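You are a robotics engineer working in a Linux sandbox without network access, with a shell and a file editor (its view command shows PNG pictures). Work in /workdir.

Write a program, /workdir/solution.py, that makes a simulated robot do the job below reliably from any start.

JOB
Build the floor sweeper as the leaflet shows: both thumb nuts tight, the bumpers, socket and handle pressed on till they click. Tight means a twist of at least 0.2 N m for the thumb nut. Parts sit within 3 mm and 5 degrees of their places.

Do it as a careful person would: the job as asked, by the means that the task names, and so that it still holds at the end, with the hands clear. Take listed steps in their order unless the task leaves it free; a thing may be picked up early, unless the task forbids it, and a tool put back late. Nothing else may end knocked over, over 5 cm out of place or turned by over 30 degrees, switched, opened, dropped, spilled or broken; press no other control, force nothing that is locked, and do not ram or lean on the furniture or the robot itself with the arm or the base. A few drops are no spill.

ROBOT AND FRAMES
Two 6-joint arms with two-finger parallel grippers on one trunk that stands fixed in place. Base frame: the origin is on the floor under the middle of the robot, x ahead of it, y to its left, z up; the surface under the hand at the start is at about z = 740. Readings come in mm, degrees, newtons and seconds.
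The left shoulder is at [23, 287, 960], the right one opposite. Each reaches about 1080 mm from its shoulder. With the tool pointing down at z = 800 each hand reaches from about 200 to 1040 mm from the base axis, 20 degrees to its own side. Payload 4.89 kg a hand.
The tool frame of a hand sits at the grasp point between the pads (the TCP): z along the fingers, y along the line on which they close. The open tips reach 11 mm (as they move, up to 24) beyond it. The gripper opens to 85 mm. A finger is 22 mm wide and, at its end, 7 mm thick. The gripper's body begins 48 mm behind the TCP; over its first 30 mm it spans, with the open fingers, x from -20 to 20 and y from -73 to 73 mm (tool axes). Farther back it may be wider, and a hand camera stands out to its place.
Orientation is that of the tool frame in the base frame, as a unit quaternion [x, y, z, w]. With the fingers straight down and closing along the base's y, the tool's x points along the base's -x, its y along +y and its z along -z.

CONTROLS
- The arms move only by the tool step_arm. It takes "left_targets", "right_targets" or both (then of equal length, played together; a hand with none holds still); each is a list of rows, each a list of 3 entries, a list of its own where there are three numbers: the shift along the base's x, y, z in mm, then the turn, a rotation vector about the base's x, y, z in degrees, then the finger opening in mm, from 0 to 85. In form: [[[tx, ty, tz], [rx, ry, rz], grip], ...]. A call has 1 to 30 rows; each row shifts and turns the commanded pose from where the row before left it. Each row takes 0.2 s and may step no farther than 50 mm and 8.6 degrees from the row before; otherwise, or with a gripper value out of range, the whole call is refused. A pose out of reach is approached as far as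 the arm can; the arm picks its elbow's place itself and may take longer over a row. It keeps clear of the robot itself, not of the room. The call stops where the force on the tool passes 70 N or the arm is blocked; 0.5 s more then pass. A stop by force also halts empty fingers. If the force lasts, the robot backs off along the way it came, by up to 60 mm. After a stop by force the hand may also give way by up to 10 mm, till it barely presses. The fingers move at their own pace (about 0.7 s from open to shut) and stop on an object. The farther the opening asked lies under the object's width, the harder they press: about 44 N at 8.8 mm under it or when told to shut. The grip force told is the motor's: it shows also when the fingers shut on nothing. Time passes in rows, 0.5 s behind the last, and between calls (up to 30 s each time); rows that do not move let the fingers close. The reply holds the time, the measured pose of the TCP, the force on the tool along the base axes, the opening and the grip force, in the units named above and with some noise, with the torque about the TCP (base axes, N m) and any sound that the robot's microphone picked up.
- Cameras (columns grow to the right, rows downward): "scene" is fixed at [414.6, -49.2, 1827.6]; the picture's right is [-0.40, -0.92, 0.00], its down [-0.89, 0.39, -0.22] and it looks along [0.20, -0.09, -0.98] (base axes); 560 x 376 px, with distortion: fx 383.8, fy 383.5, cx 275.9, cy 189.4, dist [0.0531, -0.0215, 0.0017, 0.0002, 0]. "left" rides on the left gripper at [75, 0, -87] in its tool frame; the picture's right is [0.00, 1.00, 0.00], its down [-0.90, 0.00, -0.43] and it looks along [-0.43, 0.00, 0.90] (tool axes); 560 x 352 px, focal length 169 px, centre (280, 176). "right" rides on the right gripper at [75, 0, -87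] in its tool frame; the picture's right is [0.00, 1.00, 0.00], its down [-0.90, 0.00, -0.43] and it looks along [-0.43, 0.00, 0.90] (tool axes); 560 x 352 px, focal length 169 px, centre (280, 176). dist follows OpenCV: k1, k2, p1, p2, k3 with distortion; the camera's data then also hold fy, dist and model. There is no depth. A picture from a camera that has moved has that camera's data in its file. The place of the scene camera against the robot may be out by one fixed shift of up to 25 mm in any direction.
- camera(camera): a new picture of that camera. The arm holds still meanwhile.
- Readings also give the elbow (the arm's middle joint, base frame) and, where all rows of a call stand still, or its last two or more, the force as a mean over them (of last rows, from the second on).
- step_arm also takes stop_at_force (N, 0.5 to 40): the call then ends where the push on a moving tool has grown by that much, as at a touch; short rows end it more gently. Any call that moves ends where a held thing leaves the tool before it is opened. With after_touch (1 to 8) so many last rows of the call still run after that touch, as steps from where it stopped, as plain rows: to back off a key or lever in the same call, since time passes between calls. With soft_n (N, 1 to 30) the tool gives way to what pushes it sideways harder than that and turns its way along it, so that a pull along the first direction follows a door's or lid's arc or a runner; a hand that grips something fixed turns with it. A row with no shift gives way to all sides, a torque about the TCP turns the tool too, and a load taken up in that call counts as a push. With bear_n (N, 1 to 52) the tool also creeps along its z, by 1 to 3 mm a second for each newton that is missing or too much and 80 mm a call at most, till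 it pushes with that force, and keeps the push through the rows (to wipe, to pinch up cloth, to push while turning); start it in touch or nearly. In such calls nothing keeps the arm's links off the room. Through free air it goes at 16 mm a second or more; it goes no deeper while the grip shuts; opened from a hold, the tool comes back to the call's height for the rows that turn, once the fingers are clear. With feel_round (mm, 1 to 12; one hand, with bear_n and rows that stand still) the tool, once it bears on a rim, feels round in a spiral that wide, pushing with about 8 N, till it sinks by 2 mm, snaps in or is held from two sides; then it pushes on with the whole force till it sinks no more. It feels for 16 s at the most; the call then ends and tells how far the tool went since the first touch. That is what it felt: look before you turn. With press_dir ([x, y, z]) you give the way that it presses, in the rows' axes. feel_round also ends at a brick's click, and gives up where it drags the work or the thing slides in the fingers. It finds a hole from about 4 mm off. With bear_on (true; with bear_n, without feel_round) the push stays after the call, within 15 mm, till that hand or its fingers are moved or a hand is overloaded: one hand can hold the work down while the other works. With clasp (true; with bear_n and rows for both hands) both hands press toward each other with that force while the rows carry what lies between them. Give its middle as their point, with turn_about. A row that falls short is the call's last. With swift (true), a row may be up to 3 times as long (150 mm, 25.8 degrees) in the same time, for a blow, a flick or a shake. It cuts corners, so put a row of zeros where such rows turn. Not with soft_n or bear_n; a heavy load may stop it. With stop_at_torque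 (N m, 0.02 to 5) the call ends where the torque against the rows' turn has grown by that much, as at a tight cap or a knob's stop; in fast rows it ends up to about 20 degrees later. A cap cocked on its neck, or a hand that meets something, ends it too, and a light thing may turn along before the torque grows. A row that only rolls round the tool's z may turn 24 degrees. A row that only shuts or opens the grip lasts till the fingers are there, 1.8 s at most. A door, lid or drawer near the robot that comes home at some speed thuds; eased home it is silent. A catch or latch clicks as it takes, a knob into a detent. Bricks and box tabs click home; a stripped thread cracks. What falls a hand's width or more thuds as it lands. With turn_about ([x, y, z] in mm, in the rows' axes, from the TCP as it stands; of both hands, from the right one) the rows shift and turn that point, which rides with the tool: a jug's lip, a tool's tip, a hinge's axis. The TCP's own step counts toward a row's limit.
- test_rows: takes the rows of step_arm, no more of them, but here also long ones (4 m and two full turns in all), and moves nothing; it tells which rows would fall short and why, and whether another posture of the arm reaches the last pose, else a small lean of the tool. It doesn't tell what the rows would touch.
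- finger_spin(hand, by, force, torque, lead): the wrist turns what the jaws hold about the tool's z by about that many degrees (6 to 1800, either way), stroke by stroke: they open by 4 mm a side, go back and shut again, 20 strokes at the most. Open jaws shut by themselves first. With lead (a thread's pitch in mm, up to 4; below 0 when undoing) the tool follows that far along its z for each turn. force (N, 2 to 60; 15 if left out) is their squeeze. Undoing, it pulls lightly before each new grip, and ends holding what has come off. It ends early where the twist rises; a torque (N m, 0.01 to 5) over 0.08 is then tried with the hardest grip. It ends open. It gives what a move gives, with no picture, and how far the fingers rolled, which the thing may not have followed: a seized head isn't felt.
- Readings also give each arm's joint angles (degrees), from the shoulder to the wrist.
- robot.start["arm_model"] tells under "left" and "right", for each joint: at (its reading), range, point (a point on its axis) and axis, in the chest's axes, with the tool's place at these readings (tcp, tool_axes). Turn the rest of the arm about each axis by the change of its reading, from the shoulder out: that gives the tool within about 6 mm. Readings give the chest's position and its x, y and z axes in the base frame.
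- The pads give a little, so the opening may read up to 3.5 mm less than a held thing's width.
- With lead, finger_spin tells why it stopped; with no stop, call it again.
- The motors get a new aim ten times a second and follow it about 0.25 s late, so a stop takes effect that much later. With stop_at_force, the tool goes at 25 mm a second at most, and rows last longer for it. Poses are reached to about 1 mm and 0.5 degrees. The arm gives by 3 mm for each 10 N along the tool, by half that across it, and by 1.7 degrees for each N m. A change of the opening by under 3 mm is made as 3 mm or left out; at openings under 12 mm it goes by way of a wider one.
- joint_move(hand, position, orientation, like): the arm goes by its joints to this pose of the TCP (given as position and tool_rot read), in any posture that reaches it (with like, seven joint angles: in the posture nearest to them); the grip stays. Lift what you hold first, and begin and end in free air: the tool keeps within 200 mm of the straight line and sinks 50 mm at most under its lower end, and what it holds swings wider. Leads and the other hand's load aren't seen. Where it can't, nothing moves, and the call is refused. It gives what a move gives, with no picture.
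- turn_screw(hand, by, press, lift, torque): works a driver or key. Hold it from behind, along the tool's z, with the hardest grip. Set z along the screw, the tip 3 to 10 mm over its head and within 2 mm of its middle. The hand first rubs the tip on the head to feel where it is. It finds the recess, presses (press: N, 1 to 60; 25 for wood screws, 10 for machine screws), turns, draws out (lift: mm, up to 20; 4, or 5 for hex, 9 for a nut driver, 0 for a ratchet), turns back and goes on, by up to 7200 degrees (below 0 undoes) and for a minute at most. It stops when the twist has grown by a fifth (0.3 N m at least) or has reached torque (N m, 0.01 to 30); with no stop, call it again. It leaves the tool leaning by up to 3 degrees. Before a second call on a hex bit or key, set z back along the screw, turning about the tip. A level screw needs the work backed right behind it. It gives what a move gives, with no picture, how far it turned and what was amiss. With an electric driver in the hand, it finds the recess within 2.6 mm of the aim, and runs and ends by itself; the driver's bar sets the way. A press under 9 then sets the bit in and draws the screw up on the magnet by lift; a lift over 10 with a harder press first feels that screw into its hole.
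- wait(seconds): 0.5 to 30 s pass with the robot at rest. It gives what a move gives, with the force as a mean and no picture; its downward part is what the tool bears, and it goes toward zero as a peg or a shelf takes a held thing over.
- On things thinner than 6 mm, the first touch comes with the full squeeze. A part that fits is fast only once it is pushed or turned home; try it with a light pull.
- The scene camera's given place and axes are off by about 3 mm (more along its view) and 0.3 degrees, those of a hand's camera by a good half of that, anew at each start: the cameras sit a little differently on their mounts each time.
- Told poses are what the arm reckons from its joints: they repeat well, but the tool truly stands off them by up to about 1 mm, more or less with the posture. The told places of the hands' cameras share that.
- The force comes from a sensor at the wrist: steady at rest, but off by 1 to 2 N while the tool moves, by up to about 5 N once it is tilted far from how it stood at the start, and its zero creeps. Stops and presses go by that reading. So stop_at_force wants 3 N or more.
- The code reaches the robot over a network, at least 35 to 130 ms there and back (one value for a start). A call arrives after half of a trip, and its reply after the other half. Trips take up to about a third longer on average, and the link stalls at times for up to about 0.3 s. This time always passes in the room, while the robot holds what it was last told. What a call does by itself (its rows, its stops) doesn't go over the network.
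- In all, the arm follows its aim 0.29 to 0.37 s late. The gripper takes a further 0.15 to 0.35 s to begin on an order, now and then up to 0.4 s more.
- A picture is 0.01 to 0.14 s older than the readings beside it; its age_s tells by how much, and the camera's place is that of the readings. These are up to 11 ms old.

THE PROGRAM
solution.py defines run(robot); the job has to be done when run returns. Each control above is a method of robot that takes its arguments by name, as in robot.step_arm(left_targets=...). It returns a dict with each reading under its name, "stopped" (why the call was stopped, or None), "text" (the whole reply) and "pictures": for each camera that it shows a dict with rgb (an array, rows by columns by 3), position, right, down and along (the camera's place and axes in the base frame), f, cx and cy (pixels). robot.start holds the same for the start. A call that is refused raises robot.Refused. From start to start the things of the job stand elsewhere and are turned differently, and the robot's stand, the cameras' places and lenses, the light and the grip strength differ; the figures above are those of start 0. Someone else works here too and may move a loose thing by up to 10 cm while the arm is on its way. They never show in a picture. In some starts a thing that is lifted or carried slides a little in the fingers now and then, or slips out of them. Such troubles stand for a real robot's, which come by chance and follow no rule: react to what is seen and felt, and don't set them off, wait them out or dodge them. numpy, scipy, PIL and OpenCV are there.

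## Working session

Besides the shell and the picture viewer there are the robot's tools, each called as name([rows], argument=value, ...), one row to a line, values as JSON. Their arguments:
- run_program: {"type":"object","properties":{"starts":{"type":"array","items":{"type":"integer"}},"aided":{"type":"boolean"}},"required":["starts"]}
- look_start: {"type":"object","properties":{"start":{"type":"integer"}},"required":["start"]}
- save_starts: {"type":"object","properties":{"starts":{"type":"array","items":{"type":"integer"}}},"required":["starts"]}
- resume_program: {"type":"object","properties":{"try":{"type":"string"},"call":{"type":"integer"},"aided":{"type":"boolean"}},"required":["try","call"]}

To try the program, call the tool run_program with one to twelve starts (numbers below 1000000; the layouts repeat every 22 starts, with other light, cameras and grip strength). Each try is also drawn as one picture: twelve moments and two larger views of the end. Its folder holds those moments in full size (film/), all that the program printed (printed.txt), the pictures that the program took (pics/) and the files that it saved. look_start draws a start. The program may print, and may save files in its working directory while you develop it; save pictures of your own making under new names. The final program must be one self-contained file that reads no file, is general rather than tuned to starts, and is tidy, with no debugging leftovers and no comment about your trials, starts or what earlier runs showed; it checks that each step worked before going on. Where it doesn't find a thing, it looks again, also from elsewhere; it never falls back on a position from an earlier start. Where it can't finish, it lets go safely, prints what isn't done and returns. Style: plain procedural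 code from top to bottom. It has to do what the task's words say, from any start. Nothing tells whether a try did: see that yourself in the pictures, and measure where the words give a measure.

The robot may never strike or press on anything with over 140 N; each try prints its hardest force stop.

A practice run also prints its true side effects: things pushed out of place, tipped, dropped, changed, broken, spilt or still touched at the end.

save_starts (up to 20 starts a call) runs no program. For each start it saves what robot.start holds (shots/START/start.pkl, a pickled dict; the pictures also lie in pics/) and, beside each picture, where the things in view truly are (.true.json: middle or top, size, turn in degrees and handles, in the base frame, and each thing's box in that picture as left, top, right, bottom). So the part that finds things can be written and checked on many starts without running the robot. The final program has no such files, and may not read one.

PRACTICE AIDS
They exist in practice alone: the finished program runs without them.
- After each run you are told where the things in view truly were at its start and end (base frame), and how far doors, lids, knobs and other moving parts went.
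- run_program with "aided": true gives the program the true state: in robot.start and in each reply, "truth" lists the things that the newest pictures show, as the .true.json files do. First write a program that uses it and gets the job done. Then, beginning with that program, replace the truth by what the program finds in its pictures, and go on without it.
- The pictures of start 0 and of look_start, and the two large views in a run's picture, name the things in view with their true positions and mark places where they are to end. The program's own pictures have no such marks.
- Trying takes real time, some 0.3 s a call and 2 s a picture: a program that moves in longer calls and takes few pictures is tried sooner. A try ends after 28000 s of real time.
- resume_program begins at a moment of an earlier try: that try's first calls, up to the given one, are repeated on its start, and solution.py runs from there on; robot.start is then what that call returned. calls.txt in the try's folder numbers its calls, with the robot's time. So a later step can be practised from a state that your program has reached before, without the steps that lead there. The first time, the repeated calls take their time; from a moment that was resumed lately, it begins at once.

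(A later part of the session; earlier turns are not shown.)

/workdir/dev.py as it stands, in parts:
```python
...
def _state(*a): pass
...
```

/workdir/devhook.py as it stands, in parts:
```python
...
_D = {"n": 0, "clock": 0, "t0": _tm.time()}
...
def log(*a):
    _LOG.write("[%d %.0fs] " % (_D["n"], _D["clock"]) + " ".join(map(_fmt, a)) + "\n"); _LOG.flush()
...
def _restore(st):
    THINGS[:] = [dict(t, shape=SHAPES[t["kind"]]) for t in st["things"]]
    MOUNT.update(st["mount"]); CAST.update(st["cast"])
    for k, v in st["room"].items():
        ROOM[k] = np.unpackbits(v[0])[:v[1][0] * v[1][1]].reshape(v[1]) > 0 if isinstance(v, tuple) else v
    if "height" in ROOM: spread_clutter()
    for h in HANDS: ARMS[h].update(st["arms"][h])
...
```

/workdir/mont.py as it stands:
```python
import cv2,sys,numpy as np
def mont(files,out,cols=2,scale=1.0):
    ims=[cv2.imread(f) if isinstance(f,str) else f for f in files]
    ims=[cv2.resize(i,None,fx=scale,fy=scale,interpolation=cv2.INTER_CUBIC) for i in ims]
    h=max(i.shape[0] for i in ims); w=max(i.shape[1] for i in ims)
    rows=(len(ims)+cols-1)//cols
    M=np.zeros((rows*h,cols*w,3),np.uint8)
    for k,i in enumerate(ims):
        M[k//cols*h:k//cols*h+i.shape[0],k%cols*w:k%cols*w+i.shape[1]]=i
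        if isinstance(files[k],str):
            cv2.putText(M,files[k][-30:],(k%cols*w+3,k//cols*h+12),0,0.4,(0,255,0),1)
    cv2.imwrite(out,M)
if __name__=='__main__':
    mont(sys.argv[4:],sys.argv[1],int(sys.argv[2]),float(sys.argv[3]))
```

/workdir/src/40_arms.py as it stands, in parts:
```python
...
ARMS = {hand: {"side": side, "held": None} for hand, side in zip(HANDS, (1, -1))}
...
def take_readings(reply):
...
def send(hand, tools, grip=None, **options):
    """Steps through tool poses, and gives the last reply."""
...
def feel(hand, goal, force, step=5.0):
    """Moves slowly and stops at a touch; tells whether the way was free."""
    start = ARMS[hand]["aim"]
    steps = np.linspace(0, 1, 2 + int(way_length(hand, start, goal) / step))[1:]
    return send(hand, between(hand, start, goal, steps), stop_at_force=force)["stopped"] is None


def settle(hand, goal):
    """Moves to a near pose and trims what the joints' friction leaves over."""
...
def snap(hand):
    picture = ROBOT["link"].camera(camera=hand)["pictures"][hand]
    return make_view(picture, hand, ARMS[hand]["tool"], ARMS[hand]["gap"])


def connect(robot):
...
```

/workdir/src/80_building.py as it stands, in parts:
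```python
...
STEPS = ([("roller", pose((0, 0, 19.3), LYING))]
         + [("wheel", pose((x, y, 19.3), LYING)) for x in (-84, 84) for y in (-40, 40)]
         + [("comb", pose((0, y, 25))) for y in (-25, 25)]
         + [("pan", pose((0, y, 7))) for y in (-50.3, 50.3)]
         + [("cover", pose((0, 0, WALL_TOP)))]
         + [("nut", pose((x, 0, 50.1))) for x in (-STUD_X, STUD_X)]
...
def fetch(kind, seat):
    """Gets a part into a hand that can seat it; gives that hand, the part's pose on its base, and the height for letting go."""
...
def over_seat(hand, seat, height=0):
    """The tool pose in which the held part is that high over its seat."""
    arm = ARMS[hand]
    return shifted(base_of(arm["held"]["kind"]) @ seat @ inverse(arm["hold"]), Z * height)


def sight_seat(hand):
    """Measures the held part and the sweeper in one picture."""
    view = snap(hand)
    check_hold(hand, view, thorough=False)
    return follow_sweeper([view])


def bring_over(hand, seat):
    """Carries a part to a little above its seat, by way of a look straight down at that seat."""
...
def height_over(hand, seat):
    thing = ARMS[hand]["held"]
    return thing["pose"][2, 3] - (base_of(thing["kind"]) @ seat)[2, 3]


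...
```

```bash
cd /workdir && ls runs | tail -12; ls runs/010_start8*; cat lg; cat dev.py | head -80
```

```text
008_start0
008_start1
008_start4
009_start0
009_start2
009_start4
010_start12
010_start19
010_start2
010_start20
010_start5
010_start8
calls.txt
film
film.png
log.txt
pics
printed.txt
solution.py
trace.pkl
#!/bin/bash
# lg run [from] [to] [all]
f=$(ls -d runs/$1 runs/$1* 2>/dev/null| head -1)/log.txt
awk -v a=${2:-0} -v b=${3:-99999} '{n=substr($1,2)+0; if (n>=a && n<=b) print}' $f | ( if [ -n "$4" ]; then grep -v -e ' cand ' -e 'route ' -e 'pick option'; else grep -v -e '    \. ' -e ' cand ' -e '] route ' -e 'pick option' -e '] found'; fi ) | tr -s ' ' | cut -c1-${W:-190}
import os
os.environ["OPENBLAS_NUM_THREADS"]="1"
import glob,pickle,cv2,numpy as np,sys,time,json
from mont import mont
np.set_printoptions(precision=2,suppress=True,linewidth=200)
for f in sorted(glob.glob('/workdir/src/*.py')): exec(compile(open(f).read(),f,'exec'))
for h in HANDS: MOUNT[h]=np.eye(4)
def L(f): return pickle.load(open(f,'rb'))
def V0(f,hand):
    d=L(f); v=make_view(d,hand,pose(*d['tool']),d['gap']); v['rgb']=d['rgb']; return v
PAL=np.array([[60,110,160],[0,0,0],[255,255,255],[0,0,0],[0,255,255],[255,0,0],[0,0,255],[0,200,0],[0,0,0]],'f')
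def classimg(v): return np.clip(v['paint']@PAL,0,255).astype('u1')
def bgrof(v): return np.ascontiguousarray(np.clip(v['image'][:,:,::-1]*125,0,255).astype('u1'))
def overlay(v,shape,place,others=(),size=460,margin=12,reach=2,wide=1):
    px=project(v,apply(place,shape['corners']))
    lo=np.clip(px.min(0)-margin,0,[540,330]);hi=np.clip(px.max(0)+margin,lo+10,[560,352]); lo=lo.astype(int);hi=hi.astype(int)
    s=min(size*wide/(hi-lo)[0],size/(hi-lo)[1])
    im=cv2.resize(bgrof(v)[lo[1]:hi[1],lo[0]:hi[0]],None,fx=s,fy=s,interpolation=cv2.INTER_CUBIC)
    pts,n,found,w=find_edges(v,shape,place,others,reach)
    p=project(v,apply(place,pts))
    for a,b,t in zip(p,found,w):
        ok=t>.25 and np.linalg.norm(a-b)<.8
        cv2.circle(im,tuple((((a-lo+.5)*s-.5)*8).astype(int)),8,(0,255,0) if ok else (0,0,255),-1,cv2.LINE_AA,3)
    return im
def log(*a): print(*a)
def planimg(views,h=10):
    im=np.dstack([mosaic(views,[v['image'][...,k] for v in views],h) for k in(2,1,0)]); im=np.clip(im*125,0,255).astype('u1')
    if 'height' in ROOM:
        H=ROOM['height']
        im[...,2]=np.where(H>0,np.clip(110+H/2.3,0,255),im[...,2]); im[...,1]=np.where(H>0,im[...,1]//2,im[...,1])
    if 'station' in ROOM: im[...,0]=np.where(~ROOM['station'],220,im[...,0])
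    S=1.3; im=cv2.resize(im,None,fx=S,fy=S)
    for t in THINGS:
        for c,_ in t['shape']['solids']:
            p=((apply(t['pose'],c)[:,:2]-MAP_CORNER)/CELL+.5)*S-.5
            cv2.polylines(im,[cv2.convexHull((p[:,::-1]*8).astype(np.int32))],True,{'nut':(255,0,255),'bumper':(255,255,0)}.get(t['kind'],(0,255,0)),1,cv2.LINE_8,3)
    return np.ascontiguousarray(im[::-1,::-1][20:-50,130:-100])
def mark(*a): pass
def _state(*a): pass
import build
def trace(d):
    es=build.trace(d); vs=[e for e in es if e['what']=='view']
    fs=sorted([f for f in glob.glob(d+'/pics/*.png') if 'scene' not in f and not os.path.basename(f).startswith('000')],key=lambda f:int(os.path.basename(f).split('_')[0]))
    for e,f in zip(vs,fs[-len(vs):]): e['file']=f
    return es
def rundir(r): return glob.glob('/workdir/runs/'+r+'*')[0] if not os.path.isdir('/workdir/runs/'+r) else '/workdir/runs/'+r
def load_view(d,e):
    f=e["file"]
    p=dict(e['picture'],rgb=np.ascontiguousarray(cv2.imread(f)[:,:,::-1])); CAST.update(e['cast'])
    v=make_view(p,e['hand'],e['tool'],e['gap']); v['rgb']=p['rgb']; v['n']=e['n']; return v
def set_world(e):
    THINGS[:]=[dict(t,shape=SHAPES[t['kind']]) for t in e['things']]; MOUNT.update(e['mount'])
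NAMES={'sweeper chassis':'chassis','brush roller':'roller','drive wheel':'wheel','brush comb':'comb','dust pan':'pan','sweeper cover':'cover','thumb nut':'nut','corner bumper':'bumper','handle socket':'socket','telescopic handle':'handle'}
def truth_of(es):
    out=[]
    for e in es:
        for t in e.get('truth') or []:
            if not any(t['name']==u['name'] and np.linalg.norm(np.subtract(t['centre'],u['centre']))<8 for u in out): out.append(t)
    return out
def restore(r,n=None):
    st=[e for e in build.trace(rundir(r)) if e['what']=='state' and n in (None,e['n'])][-1]
    THINGS[:]=[dict(t,shape=SHAPES[t['kind']]) for t in st['things']]; MOUNT.update(st['mount']); CAST.update(st['cast'])
    for k,v in st['room'].items(): ROOM[k]=np.unpackbits(v[0])[:v[1][0]*v[1][1]].reshape(v[1])>0 if isinstance(v,tuple) else v
    spread_clutter()
    for h in HANDS: ARMS[h].update(st['arms'][h])
```

View /workdir/runs/010_start8/film.png

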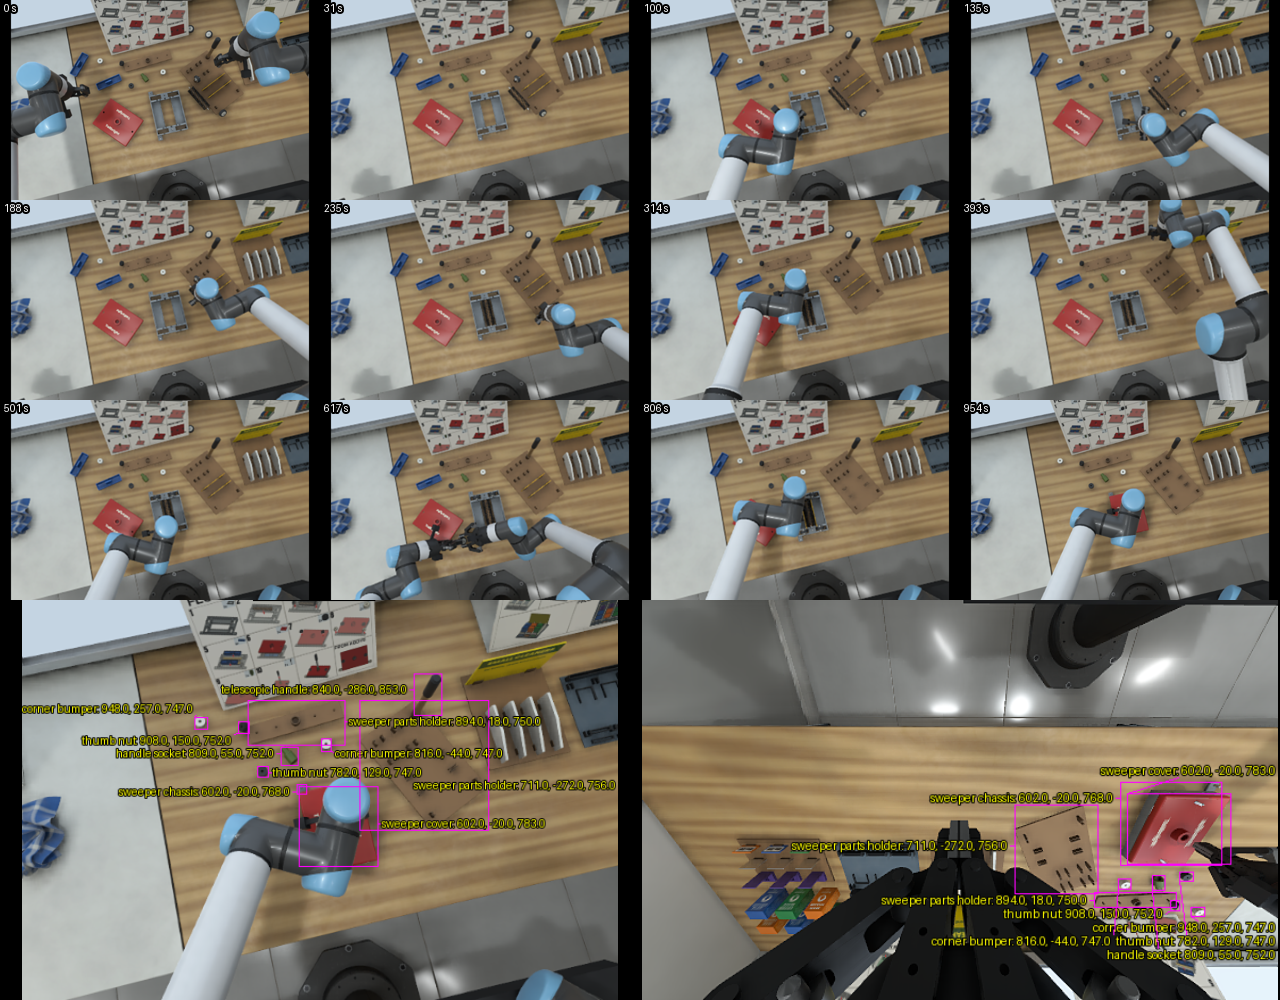

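```bash
cd /workdir && cat runs/010_start8/printed.txt | tail -30; ./lg 010_start8 330; tail -3 runs/010_start8/calls.txt
```

```text
wheel: the fingers can't get at the wheel
wheel: the fingers can't get at the wheel
pan: the fingers met something on the way to the pan
calls 433 clock 954.0 real 1336 cpu 163
[333 766s] SEATED? comb -0.02
[333 766s] STATE comb
[338 783s] refind pan [824.89 233.31 739. ] [0. 0.01 1. ] (0.36 0.76) moved 3.48
[340 790s] take pan [ 0.06 0.27 0.12 -0. 0.05 -0. ] 0.82
[348 800s] hold pan [-0.32 0.05 -0.54 -0. -0.61 0. ] 0.52 (0.58) True
[348 800s] placing left 0.09 0.00
[350 806s] hold pan [-0.51 0.01 -0.13 -0. 0.27 0. ] 0.49 (0.57) False
[350 806s] follow chassis [-2.59 -0.69 0.08 -0. 0. -0.25] 0.74
[353 809s] hold pan [-0.31 0.04 -0.33 -0. 0.17 0. ] 0.40 (0.50) False
[353 809s] follow chassis [-0.16 0.47 0.23 -0. 0. 0.11] 0.79
[357 816s] lowered pan 0 [-0.21 0.52 -0.4 0. 0.03 -0.09] 0.00 [0.9 0. 1.5]
[363 825s] SEATED? pan -1.23
[363 825s] STATE pan
[368 838s] refind pan [948.57 359.78 739.53] [0.14 0.17 0.98] (0.68) moved 1.55
[371 849s] take pan [ 0.12 -0.59 0.03 0.05 -0.1 0.19] 0.54
[373 853s] TROUBLE pan the fingers met something on the way to the pan
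[378 862s] refind pan [951.42 363.25 739.86] [-0.01 -0.03 1. ] (0.66) moved 4.51
[380 866s] take pan [-0.67 -0.27 -0.15 -0.15 -0.05 -0.19] 0.74
[388 876s] hold pan [-2.52 0.02 0.42 -0. -1.11 0. ] 0.32 (0.63) True
[388 876s] placing left 0.18 0.00
[390 882s] hold pan [ 0.41 0.04 -1.02 -0. -0.39 0. ] 0.55 (0.67) True
[390 882s] follow chassis [-0.5 0. -0.13 -0. -0. -0.13] 0.79
[393 885s] hold pan [-0.74 0.03 -0.75 -0. -0.83 0. ] 0.54 (0.62) False
[393 885s] follow chassis [ 0.4 -0.34 -0.03 -0. 0. -0.03] 0.78
[397 892s] lowered pan 0 [-0.72 0.07 -0.57 -0.01 0.17 -0.05] 0.00 [-1.1 0.3 0.2]
[403 901s] SEATED? pan -0.87
[403 901s] STATE pan
[407 910s] refind cover [617.47 229.35 740.07] [0.01 0.02 1. ] (0.07 0.55) moved 1.61
[410 919s] take cover [-0.41 0.65 0.49 0.39 0.09 -0.28] 0.80
[418 929s] hold cover [-0.79 0.36 0.91 -0.59 -0.19 -0.3 ] 0.54 (0.79) True
[418 929s] placing left 0.04 0.00
[420 934s] hold cover [ 0.14 0.14 0.02 -0.11 -0.19 -0.21] 0.72 (0.72) False
[420 934s] follow chassis [ 0.01 0.25 -0.09 0. -0. 0.13] 0.66
[423 938s] hold cover [-0.35 0.16 0.37 -0.1 -0.06 0. ] 0.70 (0.74) False
[423 938s] follow chassis [ 0. 0. 0. -0. -0. 0.] 0.00
[427 944s] lowered cover 0 [ 0.03 0.01 -0.64 0.11 0.03 0.03] 0.00 [-0.8 0.1 1.6]
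[433 954s] SEATED? cover -1.58
[433 954s] STATE cover
[433 954s] STATE end
431 950.1 s step_arm
432 952.9 s step_arm
433 954.0 s step_arm
```

```bash
cd /workdir && cat > e5.py <<'EOF'
def tr(*names):
    snap("left"); snap("right")
    for t in _D.get("truth") or []:
        if any(n in t["name"] for n in names): log("TRUTH", {k: v for k, v in t.items() if k != "box"})
def devrun(robot):
    connect(robot); _restore(_ST)
    kind, seat = STEPS[10]
    hand, seat, rise = fetch(kind, seat)
    thing = ARMS[hand]["held"]
    bring_over(hand, seat)
    feel(hand, over_seat(hand, seat, 21), 5)
    sight_seat(hand)
    settle(hand, over_seat(hand, seat, 18))
    _state("over")
    feel(hand, over_seat(hand, seat, 5), 5, 2)
    log("height", height_over(hand, seat)); tr("nut", "chassis")
    send(hand, [ARMS[hand]["aim"]] * 3, bear_n=8, feel_round=2)
    log("height", height_over(hand, seat)); tr("nut", "chassis")
    ARMS[hand]["held"] = None
    for k in range(5):
        r = take_readings(robot.finger_spin(hand=hand, by=1080, force=15, torque=0.25, lead=1.0))
        log(r["text"]); tr("nut", "chassis")
EOF
python3 build.py dev e5.py 010_start8 433
```

```text
1887 lines
```

resume_program(try="010_start8", call=433, aided=true)

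```text
start 8: the program ran to its end; ended at 1201 s after 43 calls; force stops 0; side effects: none; picture: runs/011_start8/film.png
truly, at the start (base frame, mm): sweeper chassis middle [606.0, -20.0, 768.0], turned 179.0 degrees; brush roller middle [642.0, -184.0, 758.0], turned -154.0 degrees; drive wheel middle [736.0, -200.0, 769.0], turned -66.0 degrees; drive wheel middle [543.0, -279.0, 757.0], turned 21.0 degrees; drive wheel middle [1011.0, -239.0, 755.0], turned -71.0 degrees; drive wheel middle [959.0, -325.0, 754.0], turned -86.0 degrees; brush comb middle [661.0, -294.0, 761.0], turned -66.0 degrees; dust pan middle [825.0, 233.0, 756.0], turned -79.0 degrees; brush comb middle [704.0, -275.0, 761.0], turned -66.0 degrees; dust pan middle [951.0, 362.0, 756.0], turned 140.0 degrees; sweeper cover middle [618.0, 229.0, 757.0], turned 43.0 degrees; thumb nut middle [908.0, 150.0, 752.0], turned 61.0 degrees; corner bumper middle [948.0, 257.0, 747.0], turned -14.0 degrees; thumb nut middle [782.0, 129.0, 747.0], turned 175.0 degrees; corner bumper middle [816.0, -44.0, 747.0], turned -36.0 degrees; handle socket middle [809.0, 55.0, 752.0], turned -155.0 degrees
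truly, at the end (base frame, mm): sweeper chassis middle [602.0, -19.0, 768.0], turned 179.0 degrees; sweeper cover middle [602.0, -20.0, 783.0], turned -1.0 degrees; thumb nut middle [908.0, 150.0, 752.0], turned 61.0 degrees; corner bumper middle [948.0, 257.0, 747.0], turned -14.0 degrees; thumb nut middle [687.0, -20.0, 790.0], turned -155.0 degrees; corner bumper middle [816.0, -44.0, 747.0], turned -36.0 degrees; handle socket middle [809.0, 55.0, 752.0], turned -155.0 degrees; telescopic handle middle [840.0, -286.0, 853.0], turned -66.0 degrees; sweeper parts holder middle [894.0, 18.0, 750.0], turned -86.0 degrees; sweeper parts holder middle [711.0, -272.0, 756.0], turned -66.0 degrees; sweeper leaflet middle [1076.0, -10.0, 873.0], turned -86.0 degrees
calls 43 clock 1201.3 real 1505 cpu 8
```

```bash
cd /workdir; W=420 ./lg 011_start8 0 999 all | grep -v -e '^right' -e '^chest' -e '^left_\(tool\|joint\|elbow\|posit\|force\|wrist\|finger\)' -e '^clock' -e 'view'
```

```text
[1 959s] . step left 14 85.00 p (765.40 102.50 791.60) F (-0.60 -0.20 -0.70) T (0.03 -0.07 -0.02) gap 85.30 0.00 
[3 963s] . step left 16 85.00 p (790.60 84.90 789.10) F (-0.60 0.40 -1.20) T (-0.07 -0.12 -0.03) gap 85.30 0.10 
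[4 963s] refind nut [782.05 128.68 747.19] [ 0. -0.02 1. ] (0.54 0.83) moved 1.80
[5 969s] . step left 15 40.80 p (782.30 127.20 813.20) F (-0.10 -0.40 -1.20) T (0.02 -0.01 0.00) gap 40.80 0.00 
[6 969s] take nut [-0.07 -0.07 -0.12 -0.01 0. -0.01] 0.82
[7 970s] . step left 2 40.80 p (781.60 127.60 799.90) F (-0.20 0.00 -1.20) T (-0.02 -0.02 0.00) gap 40.80 0.00 
[8 972s] . step left 7 40.80 {'stop_at_force': 6} p (781.60 128.40 767.30) F (-0.50 -0.40 -1.00) T (0.04 -0.07 -0.01) gap 40.80 0.00 
[9 974s] . step left 2 40.80 p (781.70 128.40 767.60) F (-0.40 -0.30 -0.90) T (0.02 -0.05 0.01) gap 40.80 0.10 
[10 975s] . step left 2 40.80 p (781.70 128.40 767.50) F (-0.40 -0.20 -0.80) T (0.01 -0.06 0.01) gap 40.80 0.00 
[11 976s] . step left 2 40.80 p (782.80 127.70 767.60) F (-0.60 -0.20 -1.30) T (0.00 -0.07 0.01) gap 40.80 0.10 
[12 978s] . step left 3 0.00 p (782.80 127.70 767.60) F (-0.30 -0.20 -1.00) T (0.01 -0.04 0.00) gap 26.50 41.60 
[13 979s] . step left 3 0.00 p (782.70 127.80 797.70) F (-0.30 -0.10 -1.40) T (-0.02 -0.04 -0.01) gap 26.50 42.20 
[14 979s] hold nut [ 0.24 0.13 0.42 0.03 0.33 -0. ] 0.59 (0.70) True
[14 979s] placing left 0.18 0.00
[15 983s] . step left 15 0.00 p (725.40 -44.80 876.10) F (-0.40 0.10 -1.50) T (-0.06 -0.04 -0.02) gap 26.50 41.70 
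[16 983s] hold nut [-0.01 0.02 0.07 0.04 -0.43 -0. ] 0.63 (0.64) False
[16 983s] follow cover [ 0.21 -0.72 0.27 -0. -0. -0.16] 0.89
[17 985s] . step left 5 0.00 p (687.00 -22.20 851.70) F (-0.10 0.00 -0.70) T (-0.01 -0.03 0.00) gap 26.50 41.90 
[18 986s] . step left 4 0.00 {'stop_at_force': 5} p (687.00 -22.20 833.10) F (-0.30 0.00 -0.90) T (-0.02 -0.03 0.01) gap 26.50 42.50 
[19 986s] hold nut [-0.03 0.1 0.04 0.02 -0.26 -0. ] 0.51 (0.52) False
[19 986s] follow cover [-0.16 0.66 0.05 0. 0. 0. ] 0.94
[20 988s] . step left 2 0.00 p (687.10 -22.10 829.70) F (-0.20 0.20 -1.10) T (-0.06 -0.04 0.00) gap 26.50 41.80 
[21 989s] . step left 2 0.00 p (687.10 -22.20 829.80) F (0.10 0.10 -1.10) T (-0.04 0.03 -0.01) gap 26.50 42.10 
[22 990s] . step left 2 0.00 p (687.30 -21.20 829.80) F (0.10 0.30 -1.20) T (-0.08 0.01 -0.02) gap 26.50 41.90 
[22 990s] STATE over
[23 992s] . step left 7 0.00 {'stop_at_force': 5} p (687.30 -21.30 822.50) F (0.50 -0.50 -1.80) T (-0.07 -0.08 0.00) gap 26.50 41.90 stopped in row 7 (left hand): TOUCH the tool got
[23 992s] height 10.65
[25 992s] TRUTH {'name': 'sweeper chassis', 'centre': [602.0, -20.0, 768.0], 'size': [248.0, 150.0, 57.0], 'yaw': 179.0, 'tilt': 0, 'foot_top_z': [740.0, 797.0]}
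[25 992s] TRUTH {'name': 'thumb nut', 'centre': [908.0, 150.0, 752.0], 'size': [27.0, 27.0, 15.0], 'yaw': 61.0, 'tilt': 47, 'foot_top_z': [735.0, 769.0]}
[25 992s] TRUTH {'name': 'thumb nut', 'centre': [687.0, -21.0, 803.0], 'size': [27.0, 27.0, 15.0], 'yaw': -140.0, 'tilt': 1, 'foot_top_z': [795.0, 811.0]}
[26 1009s] . step left 3 0.00 {'bear_n': 8, 'feel_round': 2} p (687.30 -21.10 816.10) F (-0.10 -2.60 6.40) T (0.04 0.00 0.02) gap 26.50 42.20 the left tool went since the first touch: [0.1, 0.0, -0.3]
[26 1009s] height 4.25
[28 1009s] TRUTH {'name': 'sweeper chassis', 'centre': [602.0, -20.0, 768.0], 'size': [248.0, 150.0, 57.0], 'yaw': 179.0, 'tilt': 0, 'foot_top_z': [740.0, 797.0]}
[28 1009s] TRUTH {'name': 'thumb nut', 'centre': [908.0, 150.0, 752.0], 'size': [27.0, 27.0, 15.0], 'yaw': 61.0, 'tilt': 47, 'foot_top_z': [735.0, 769.0]}
[28 1009s] TRUTH {'name': 'thumb nut', 'centre': [687.0, -21.0, 796.0], 'size': [27.0, 27.0, 15.0], 'yaw': -138.0, 'tilt': 0, 'foot_top_z': [789.0, 804.0]}
[29 1076s] . fing left 0 {'hand': 'left', 'by': 1080, 'force': 15, 'torque': 0.25, 'lead': 1.0} p (686.80 -20.30 813.80) F (-0.20 -0.20 -1.10) T (0.00 -0.01 0.01) gap 39.30 0.00 fingers rolled: 1050.0 | strokes: 7
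[29 1076s] clock: 1075.6
left_mean force: [-0.66, -0.09, -0.8]
fingers rolled: 1050.0
strokes: 7
[31 1076s] TRUTH {'name': 'sweeper chassis', 'centre': [602.0, -19.0, 768.0], 'size': [248.0, 150.0, 57.0], 'yaw': 179.0, 'tilt': 0, 'foot_top_z': [740.0, 797.0]}
[31 1076s] TRUTH {'name': 'thumb nut', 'centre': [908.0, 150.0, 752.0], 'size': [27.0, 27.0, 15.0], 'yaw': 61.0, 'tilt': 47, 'foot_top_z': [735.0, 769.0]}
[31 1076s] TRUTH {'name': 'thumb nut', 'centre': [687.0, -20.0, 794.0], 'size': [27.0, 27.0, 15.0], 'yaw': -106.0, 'tilt': 0, 'foot_top_z': [786.0, 801.0]}
[32 1141s] . fing left 0 {'hand': 'left', 'by': 1080, 'force': 15, 'torque': 0.25, 'lead': 1.0} p (686.80 -20.20 811.70) F (-0.60 -0.70 -1.50) T (0.08 -0.08 -0.01) gap 39.30 0.00 fingers rolled: 900.0 | strokes: 6
[32 1141s] clock: 1141.1
left_mean force: [-0.38, -0.97, -1.4]
fingers rolled: 900.0
strokes: 6
[34 1141s] TRUTH {'name': 'sweeper chassis', 'centre': [602.0, -19.0, 768.0], 'size': [248.0, 150.0, 57.0], 'yaw': 179.0, 'tilt': 0, 'foot_top_z': [740.0, 797.0]}
[34 1141s] TRUTH {'name': 'thumb nut', 'centre': [908.0, 150.0, 752.0], 'size': [27.0, 27.0, 15.0], 'yaw': 61.0, 'tilt': 47, 'foot_top_z': [735.0, 769.0]}
[34 1141s] TRUTH {'name': 'thumb nut', 'centre': [687.0, -20.0, 791.0], 'size': [27.0, 27.0, 15.0], 'yaw': 74.0, 'tilt': 0, 'foot_top_z': [784.0, 799.0]}
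[35 1176s] . fing left 0 {'hand': 'left', 'by': 1080, 'force': 15, 'torque': 0.25, 'lead': 1.0} p (686.80 -20.10 811.20) F (0.10 -0.30 -1.40) T (0.03 0.01 0.00) gap 39.30 0.10 fingers rolled: 202.0 | strokes: 4 | stopped: the twist at the wrist rose to the torque asked for
[35 1176s] clock: 1175.9
left_mean force: [0.03, -0.26, -1.18]
fingers rolled: 202.0
strokes: 4
stopped: the twist at the wrist rose to the torque asked for
[37 1176s] TRUTH {'name': 'sweeper chassis', 'centre': [602.0, -19.0, 768.0], 'size': [248.0, 150.0, 57.0], 'yaw': 179.0, 'tilt': 0, 'foot_top_z': [740.0, 797.0]}
[37 1176s] TRUTH {'name': 'thumb nut', 'centre': [908.0, 150.0, 752.0], 'size': [27.0, 27.0, 15.0], 'yaw': 61.0, 'tilt': 47, 'foot_top_z': [735.0, 769.0]}
[37 1176s] TRUTH {'name': 'thumb nut', 'centre': [687.0, -20.0, 790.0], 'size': [27.0, 27.0, 15.0], 'yaw': -153.0, 'tilt': 0, 'foot_top_z': [783.0, 798.0]}
[38 1188s] . fing left 0 {'hand': 'left', 'by': 1080, 'force': 15, 'torque': 0.25, 'lead': 1.0} p (686.80 -20.10 811.20) F (-0.40 0.10 -1.20) T (-0.03 -0.05 0.00) gap 39.30 0.10 fingers rolled: 0.0 | strokes: 2 | stopped: the twist at the wrist rose to the torque asked for
[38 1188s] clock: 1188.4
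left_mean force: [-0.31, 0.2, -1.09]
fingers rolled: 0.0
strokes: 2
stopped: the twist at the wrist rose to the torque asked for
[40 1188s] TRUTH {'name': 'sweeper chassis', 'centre': [602.0, -19.0, 768.0], 'size': [248.0, 150.0, 57.0], 'yaw': 179.0, 'tilt': 0, 'foot_top_z': [740.0, 797.0]}
[40 1188s] TRUTH {'name': 'thumb nut', 'centre': [908.0, 150.0, 752.0], 'size': [27.0, 27.0, 15.0], 'yaw': 61.0, 'tilt': 47, 'foot_top_z': [735.0, 769.0]}
[40 1188s] TRUTH {'name': 'thumb nut', 'centre': [687.0, -20.0, 790.0], 'size': [27.0, 27.0, 15.0], 'yaw': -154.0, 'tilt': 0, 'foot_top_z': [783.0, 798.0]}
[41 1201s] . fing left 0 {'hand': 'left', 'by': 1080, 'force': 15, 'torque': 0.25, 'lead': 1.0} p (686.70 -20.10 811.30) F (0.30 -0.30 -1.50) T (0.01 0.06 0.00) gap 39.30 0.10 fingers rolled: 0.0 | strokes: 2 | stopped: the twist at the wrist rose to the torque asked for
[41 1201s] clock: 1201.3
left_mean force: [0.07, -0.13, -1.56]
fingers rolled: 0.0
strokes: 2
stopped: the twist at the wrist rose to the torque asked for
[43 1201s] TRUTH {'name': 'sweeper chassis', 'centre': [602.0, -19.0, 768.0], 'size': [248.0, 150.0, 57.0], 'yaw': 179.0, 'tilt': 0, 'foot_top_z': [740.0, 797.0]}
[43 1201s] TRUTH {'name': 'thumb nut', 'centre': [908.0, 150.0, 752.0], 'size': [27.0, 27.0, 15.0], 'yaw': 61.0, 'tilt': 47, 'foot_top_z': [735.0, 769.0]}
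[43 1201s] TRUTH {'name': 'thumb nut', 'centre': [687.0, -20.0, 790.0], 'size': [27.0, 27.0, 15.0], 'yaw': -155.0, 'tilt': 0, 'foot_top_z': [783.0, 798.0]}
[43 1201s] STATE end
```

```bash
cd /workdir && tail -3 runs/011_start8/calls.txt; W=200 ./lg 010_start2 30 200 | head -70
```

```text
474 1201.3 s finger_spin
475 1201.3 s camera
476 1201.4 s camera
[50 152s] mounts ([ 1.6 2.01 1.35 0.18 0.08 -0.1 ] [ 0.93 2. -1.72 -0.09 0.03 0.08]) [644.84 -89.71 740. ]
[50 152s] STATE stock
[54 167s] refind roller [ 512.94 -181.66 759.9 ] [-0.24 -0.97 0. ] (0.41 0.48) moved 3.80
[56 176s] take roller [ 0.04 0.44 -0.19 -0.12 0.02 -0.27] 0.48
[64 186s] hold roller [ 0.04 0.39 0.34 -0. 0.26 -0.27] 0.44 (0.51) True
[64 186s] placing right 1.14 3.00
[66 192s] hold roller [ 0.35 -0.29 -0.08 0. 0.56 0.11] 0.41 (0.45 0.44 0.47) False
[66 192s] follow chassis [-0.08 -0.26 0.18 -0. -0. -0.04] 0.83
[69 200s] hold roller [ 0.71 -0.44 -0.41 0.01 2.94 0.05] 0.34 (0.44) False
[69 200s] follow chassis [-0.21 0.3 -0.02 -0. -0. 0.01] 0.83
[73 205s] lowered roller 0 [ 0.34 -0.3 12.13 0.16 0.22 0.06] 3.00 [ 0. -0.1 0. ]
[75 206s] hold roller [ 0.37 -0.05 -0.07 0. 0.56 -0.23] 0.28 (0.29) False
[75 206s] follow chassis [-0.04 0.21 0.14 -0. 0. 0.02] 0.79
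[79 211s] lowered roller 1 [-0.71 -0.5 11.49 -0. 0.06 0.04] 3.00 [ 0.2 0.3 -0.1]
[81 212s] hold roller [ 0.38 -0.07 -0.04 0.01 0.91 0.19] 0.29 (0.29) False
[81 212s] follow chassis [ 0.05 -0.28 0.04 0. 0. -0.02] 0.80
[85 217s] lowered roller 2 [ 1.87 0.6 9.85 0.16 -0.91 -0.03] 3.00 [-0.5 -0.2 0.6]
[87 218s] hold roller [ 0.73 -0.03 -0.03 -0. -0.58 0.39] 0.25 (0.22) False
[87 218s] follow chassis [ 0.25 0.11 -0.05 0. 0. -0.09] 0.79
[90 221s] lowered roller 3 [-1.26 1.03 12.6 -0.24 -0.02 0.15] 3.00 [-0.4 -0.4 -0.7]
[92 222s] hold roller [ 1.04 -0.01 -0.01 0. 0.47 0.17] 0.23 (0.27) False
[92 222s] follow chassis [ 1.19 0.65 -0.09 -0. 0. -0.49] 0.81
[96 227s] lowered roller 4 [ 0.24 -0.54 11.68 0.16 0.55 -0.17] 3.00 [ 0.2 0.2 -0.6]
[98 228s] hold roller [ 0.39 -0.06 -0.04 0. 0.59 0.16] 0.26 (0.22) False
[98 228s] follow chassis [-0.3 -0.1 0.12 -0. 0. -0. ] 0.80
[102 233s] lowered roller 5 [ 1.07 2.05 11.56 0.08 0.3 -0.01] 3.00 [-0.2 -0.5 -0.3]
[103 234s] TROUBLE roller the roller does not go into its seat
[106 240s] hold roller [ 0.97 -0.14 0.23 0.03 5.33 0.75] 0.24 (0.30 0.28 0.34) False
[106 240s] placing right 1.14 3.00
[108 246s] hold roller [ 0.63 -0.18 0.3 0.03 4.48 0.85] 0.23 (0.25 0.34 0.30) False
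[108 246s] follow chassis [ 1.82 -0.03 -0.24 0. -0. -0.64] 0.82
[111 254s] hold roller [ 1.14 -0.01 -0.02 0. 0.32 0.39] 0.24 (0.29) False
[111 254s] follow chassis [-0.14 0.24 -0.05 -0. 0. 0.03] 0.81
[115 258s] lowered roller 0 [-0.82 -0.19 11.65 -0. 0.06 -0.21] 3.00 [-1.8 -0.7 1. ]
[117 259s] hold roller [ 0.84 -0.07 0.04 0. -0.07 0.8 ] 0.25 (0.23) False
[117 259s] follow chassis [-0.05 -0.15 0.06 -0. -0. -0.04] 0.80
[121 264s] lowered roller 1 [-0.16 -0.47 11.89 -0.17 0.06 -0. ] 3.00 [0.4 0.3 0.3]
[123 265s] hold roller [ 0.35 -0.01 -0.04 -0. -0.05 -0.17] 0.26 (0.24) False
[123 265s] follow chassis [ 0.14 -0.09 0.27 -0. 0. -0.01] 0.80
[127 270s] lowered roller 2 [ 1.42 -0.19 11.32 -0.25 0.14 0.01] 3.00 [ 0.3 0.1 -0.5]
[129 271s] hold roller [ 0.25 0.01 -0.04 0. 0.54 -0.18] 0.26 (0.26) False
[129 271s] follow chassis [-0.02 0.13 -0.14 0. -0. -0. ] 0.79
[133 276s] lowered roller 3 [-0.75 1.56 11.55 0.08 -0.02 -0.15] 3.00 [-1.3 -0.2 1. ]
[135 277s] hold roller [ 0.52 0.03 -0.04 0. 0.15 -0.11] 0.27 (0.26) False
[135 277s] follow chassis [ 1.32 -0.06 -0.1 0. 0. -0.58] 0.81
[139 282s] lowered roller 4 [-0.28 -1.04 11.76 -0.25 0.14 0.11] 3.00 [0.1 0.9 0.8]
[141 283s] hold roller [ 0.36 0.02 -0.08 -0. 0.03 -0.16] 0.27 (0.28) False
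[141 283s] follow chassis [-0.28 -0.03 0.05 -0. 0. 0.14] 0.79
[144 287s] lowered roller 5 [ 1.34 1.78 11.6 0.08 -0.02 -0.19] 3.00 [-1.3 -0.2 0.7]
[145 288s] TROUBLE roller the roller does not go into its seat
[148 293s] hold roller [ 1.11 -0.3 0.11 0.03 6.41 0.52] 0.28 (0.32 0.33 0.35) False
[148 293s] placing right 1.14 3.00
[150 299s] hold roller [ 0.78 -0.04 0.22 0.03 4.61 1.4 ] 0.21 (0.25 0.32 0.35) False
[150 299s] follow chassis [ 1.62 -0.41 -0.08 0. -0. -0.66] 0.82
[153 306s] hold roller [ 0.2 -0.04 -0.07 0. 0.56 -0.15] 0.24 (0.25) False
[153 306s] follow chassis [ 0.19 0.43 0.26 -0. 0. -0.02] 0.79
[157 311s] lowered roller 0 [-0.43 0.61 11.12 0.08 -0.02 -0.25] 3.00 [-0.2 0.5 1. ]
[159 312s] hold roller [0.35 0.01 0.05 0. 0.78 0.01] 0.23 (0.24) False
[159 312s] follow chassis [ 0.73 -0.17 -0.24 0. 0. -0.34] 0.81
[163 317s] lowered roller 1 [-1.24 -0.56 11.45 0.08 -0.02 0.09] 3.00 [0.1 0.2 0.4]
[165 318s] hold roller [ 0.36 -0.01 -0.02 0. 0.15 -0.05] 0.26 (0.28) False
[165 318s] follow chassis [-0.23 0.07 0.03 -0. 0. 0.01] 0.80
[169 323s] lowered roller 2 [ 0.57 0.13 11.33 -0.01 0.06 0. ] 3.00 [-0.3 -0.1 -0.3]
[171 324s] hold roller [ 0.06 -0.02 -0.01 0. 0.14 -0. ] 0.28 (0.30) False
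[171 324s] follow chassis [ 0.24 0.21 0.05 0. -0. -0.05] 0.79
[175 329s] lowered roller 3 [-0.88 0.8 11.18 -0.09 0.14 -0.1 ] 3.00 [-0.7 -0.2 -0.4]
[177 330s] hold roller [ 0.34 0.01 0.04 0. 1.05 -0.06] 0.24 (0.24) False
[177 330s] follow chassis [ 0.8 -0.17 -0.03 0. -0. -0.36] 0.81
[181 335s] lowered roller 4 [ 0.19 -1.06 11.31 -0.09 -0.02 0.17] 3.00 [0.1 0. 0.4]
[183 336s] hold roller [ 0.35 -0.02 -0. 0. 0.7 -0. ] 0.25 (0.27) False
```

```bash
cd /workdir && cat sm.py; S=600 C=2 M=25 python3 sm.py 010_start2:54,56,64,69
```

```text
"""sm.py run:n[:tag] ... -> overlays of the fits marked at those calls"""
from dev import *
ims=[]; size=int(os.environ.get('S',380))
for a in sys.argv[1:]:
    r,ns,*tag=a.split(':'); d=rundir(r); es=trace(d); V={e['n']:e for e in es if e['what']=='view'}
    for n in map(int,ns.split(',')):
        if tag==['raw']: ims.append(cv2.resize(cv2.imread(V[n]['file']),None,fx=size/560,fy=size/560)); continue
        for e in es:
            if e['what']=='fit' and e['n']==n and (not tag or e['tag']==tag[0]):
                set_world(e); sh=SHAPES[e['kind']]
                me=min(things(e['kind']) or [None],key=lambda t:t and apart(t['pose'],e['place'])[0])
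                for k in e['views']:
                    im=overlay(load_view(d,V[k]),sh,e['place'],bodies(me),size,int(os.environ.get('M',12)))
                    cv2.putText(im,'%s %d %s'%(r[-3:],k,e['tag']),(3,12),0,.45,(255,255,0),1); ims.append(im)
mont(ims,'v/a.png',min(len(ims),int(os.environ.get('C',4))))
```

View /workdir/v/a.png

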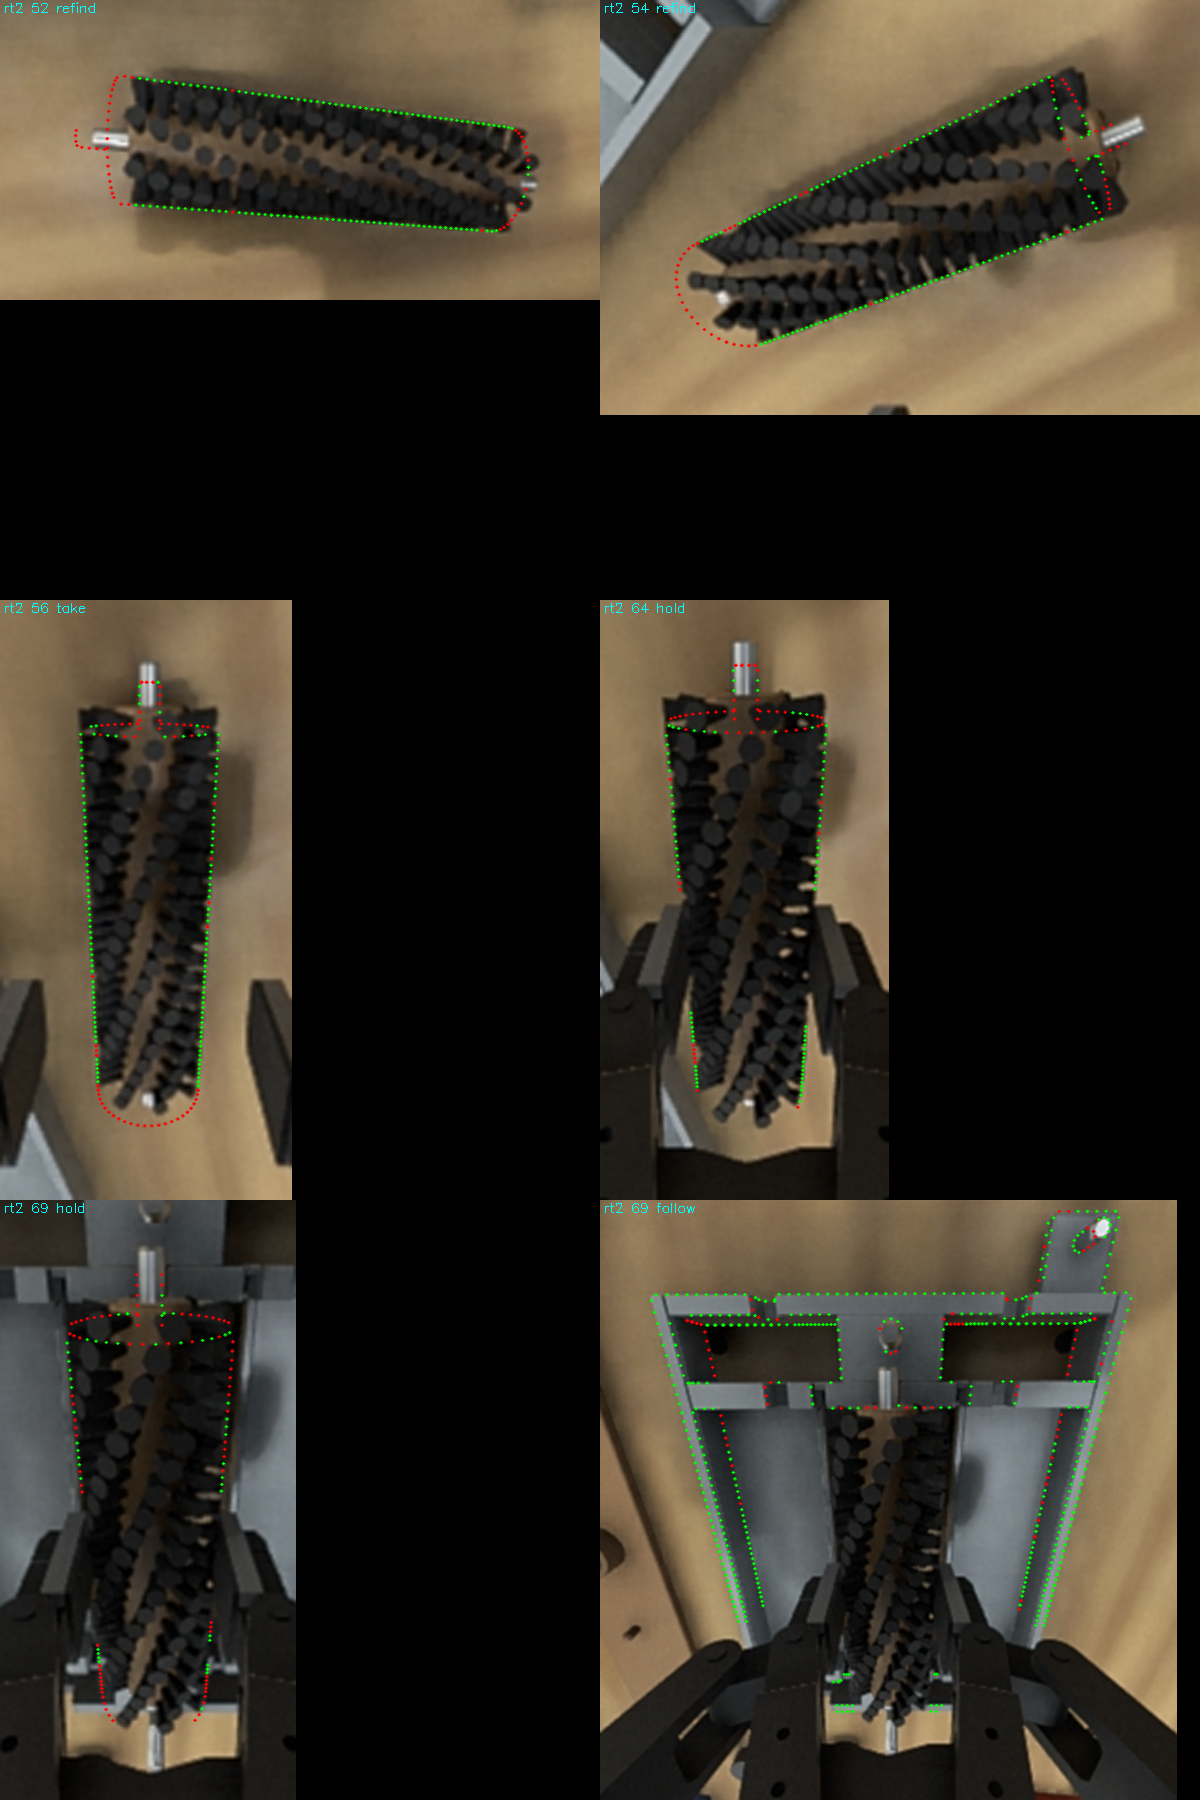

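```bash
cd /workdir && for s in 5 20; do echo == $s; ./lg 010_start$s | grep -A100 -m1 'refind comb' | grep -v 'follow' | head -48; done
```

```text
== 5
[253 601s] refind comb [ 595.13 -194.62 760.81] [ 0. -0. 1.] (0.49 0.75 0.12) moved 3.11
[255 604s] take comb [0.17 0.02 0.02 0. 0.03 0.04] 0.18
[255 604s] TROUBLE comb the comb is not where it was
[260 610s] refind comb [ 643.09 -194.75 760.85] [-0.06 -0.01 1. ] (0.59 0.63 0.03) moved 3.51
[262 613s] take comb [-0.05 0.01 0.02 -0. -0.01 -0.07] 0.34
[270 623s] hold comb [-0.03 0. -0.09 0. -0.01 0. ] 0.43 (0.44 0.38 0.32) True
[270 623s] placing right 2.12 8.00
[272 628s] hold comb [-0.05 -0.02 0. -0. -0.18 -0. ] 0.50 (0.42 0.49 0.38) False
[275 632s] hold comb [-0.07 -0.02 0. -0. -0.26 -0. ] 0.32 (0.34) False
[279 639s] lowered comb 0 [ 1.92 -0.61 7.39 -0.01 0.17 0.24] 8.00 [ 0.4 2.4 -1.1]
[285 648s] SEATED? comb -0.26
[285 648s] STATE comb
[289 654s] refind comb [ 596.92 -193.86 756.05] [ 0.07 -0. 1. ] (0.64) moved 5.14
[292 662s] take comb [-1.77 -0.02 0.06 0.04 -0.3 0.26] 0.47
[300 672s] hold comb [-0.47 0.39 10.2 0. -1.83 0.07] 0.20 (0.21 0.68 0.65) True
[300 672s] placing right 0.28 0.00
[303 682s] hold comb [ 0.16 0.01 -0.07 -0. 0.3 0. ] 0.28 (0.29 0.37 0.34) False
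[307 688s] hold comb [-0.3 -0.02 0.08 0. -0.21 -0. ] 0.34 (0.39) False
[313 696s] lowered comb 0 [-2.05 0.01 0.16 -0.07 0.2 0.17] 0.00 [ 0.3 -1.2 -0.9]
[319 705s] SEATED? comb 6.58
[319 705s] TROUBLE comb the comb does not sit in its place
[324 722s] refind comb [606. 85.73 770.97] [-0.01 -0.08 1. ] (0.58 0.55 0.21) moved 5.93
[328 739s] take comb [ 0.03 -0.24 -0.01 0.04 0.01 -0.05] 0.14
[328 739s] TROUBLE comb the comb is not where it was
[333 755s] refind comb [605.48 91.18 775.85] [0.08 0.02 1. ] (0.13 0.17 0.06) moved 7.33
[434 954s] TROUBLE comb no comb was found
[434 954s] STATE end
== 20
[259 636s] refind comb [ 645.65 -192.99 762. ] [-0.01 -0. 1. ] (0.53 0.64 0.15) moved 4.56
[261 641s] take comb [-0.38 -0.01 -0. -0.01 -0.06 0.03] 0.24
[269 651s] hold comb [ 0.64 -0.03 -0.43 0.03 -10.23 -0.1 ] 0.39 (0.39 0.74 0.73) True
[269 651s] placing right 2.64 10.00
[271 655s] hold comb [-0.14 -0. -0.07 0. 0.1 -0. ] 0.34 (0.36 0.25 0.24) False
[274 659s] hold comb [-0.04 -0.01 -0.01 0. -0.01 -0. ] 0.17 (0.17) False
[279 666s] lowered comb 0 [-2.28 -0.12 8.44 0.15 0.15 -0.09] 10.00 [-0.2 -0.7 -0.4]
[285 676s] SEATED? comb 2.20
[285 676s] STATE comb
[289 683s] refind comb [ 692.77 -194.55 761.9 ] [-0.05 0.01 1. ] (0.62) moved 4.42
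[291 686s] take comb [ 0.19 -0.03 -0. -0.03 0.03 0.14] 0.11
[291 686s] TROUBLE comb the comb is not where it was
[295 691s] refind comb [ 692.53 -194.18 761.01] [-0.01 0.01 1. ] (0.65) moved 1.00
[297 695s] take comb [-0.14 0.02 0.02 -0. -0.02 0.15] 0.22
[305 705s] hold comb [ -0.47 -0.2 2.05 -0.07 -15.22 -0.08] 0.25 (0.25 0.59 0.40) True
[305 705s] placing right 2.37 9.00
[307 710s] hold comb [-0.18 -0.01 -0.06 0. -0.04 -0. ] 0.28 (0.30 0.14 0.12) False
[310 714s] hold comb [-0.01 -0.01 -0.06 0. 0.11 -0. ] 0.22 (0.22) False
[316 722s] lowered comb 0 [-0.45 -0.05 8.28 -0.35 0.5 0.13] 9.00 [-3.3 -4.3 1.6]
[322 732s] SEATED? comb 2.32
[322 732s] TROUBLE comb the comb does not sit in its place
[328 752s] refind comb [461.65 95.15 766.45] [0.11 0.13 0.98] (0.31 0.38 0.15) moved 5.41
[328 752s] TROUBLE comb the fingers can't get at the comb
[328 752s] STATE end
```

```bash
cd /workdir && S=520 C=3 M=25 python3 sm.py 010_start20:259,261,269,274 010_start5:289,292
```

```text
(no output)
```

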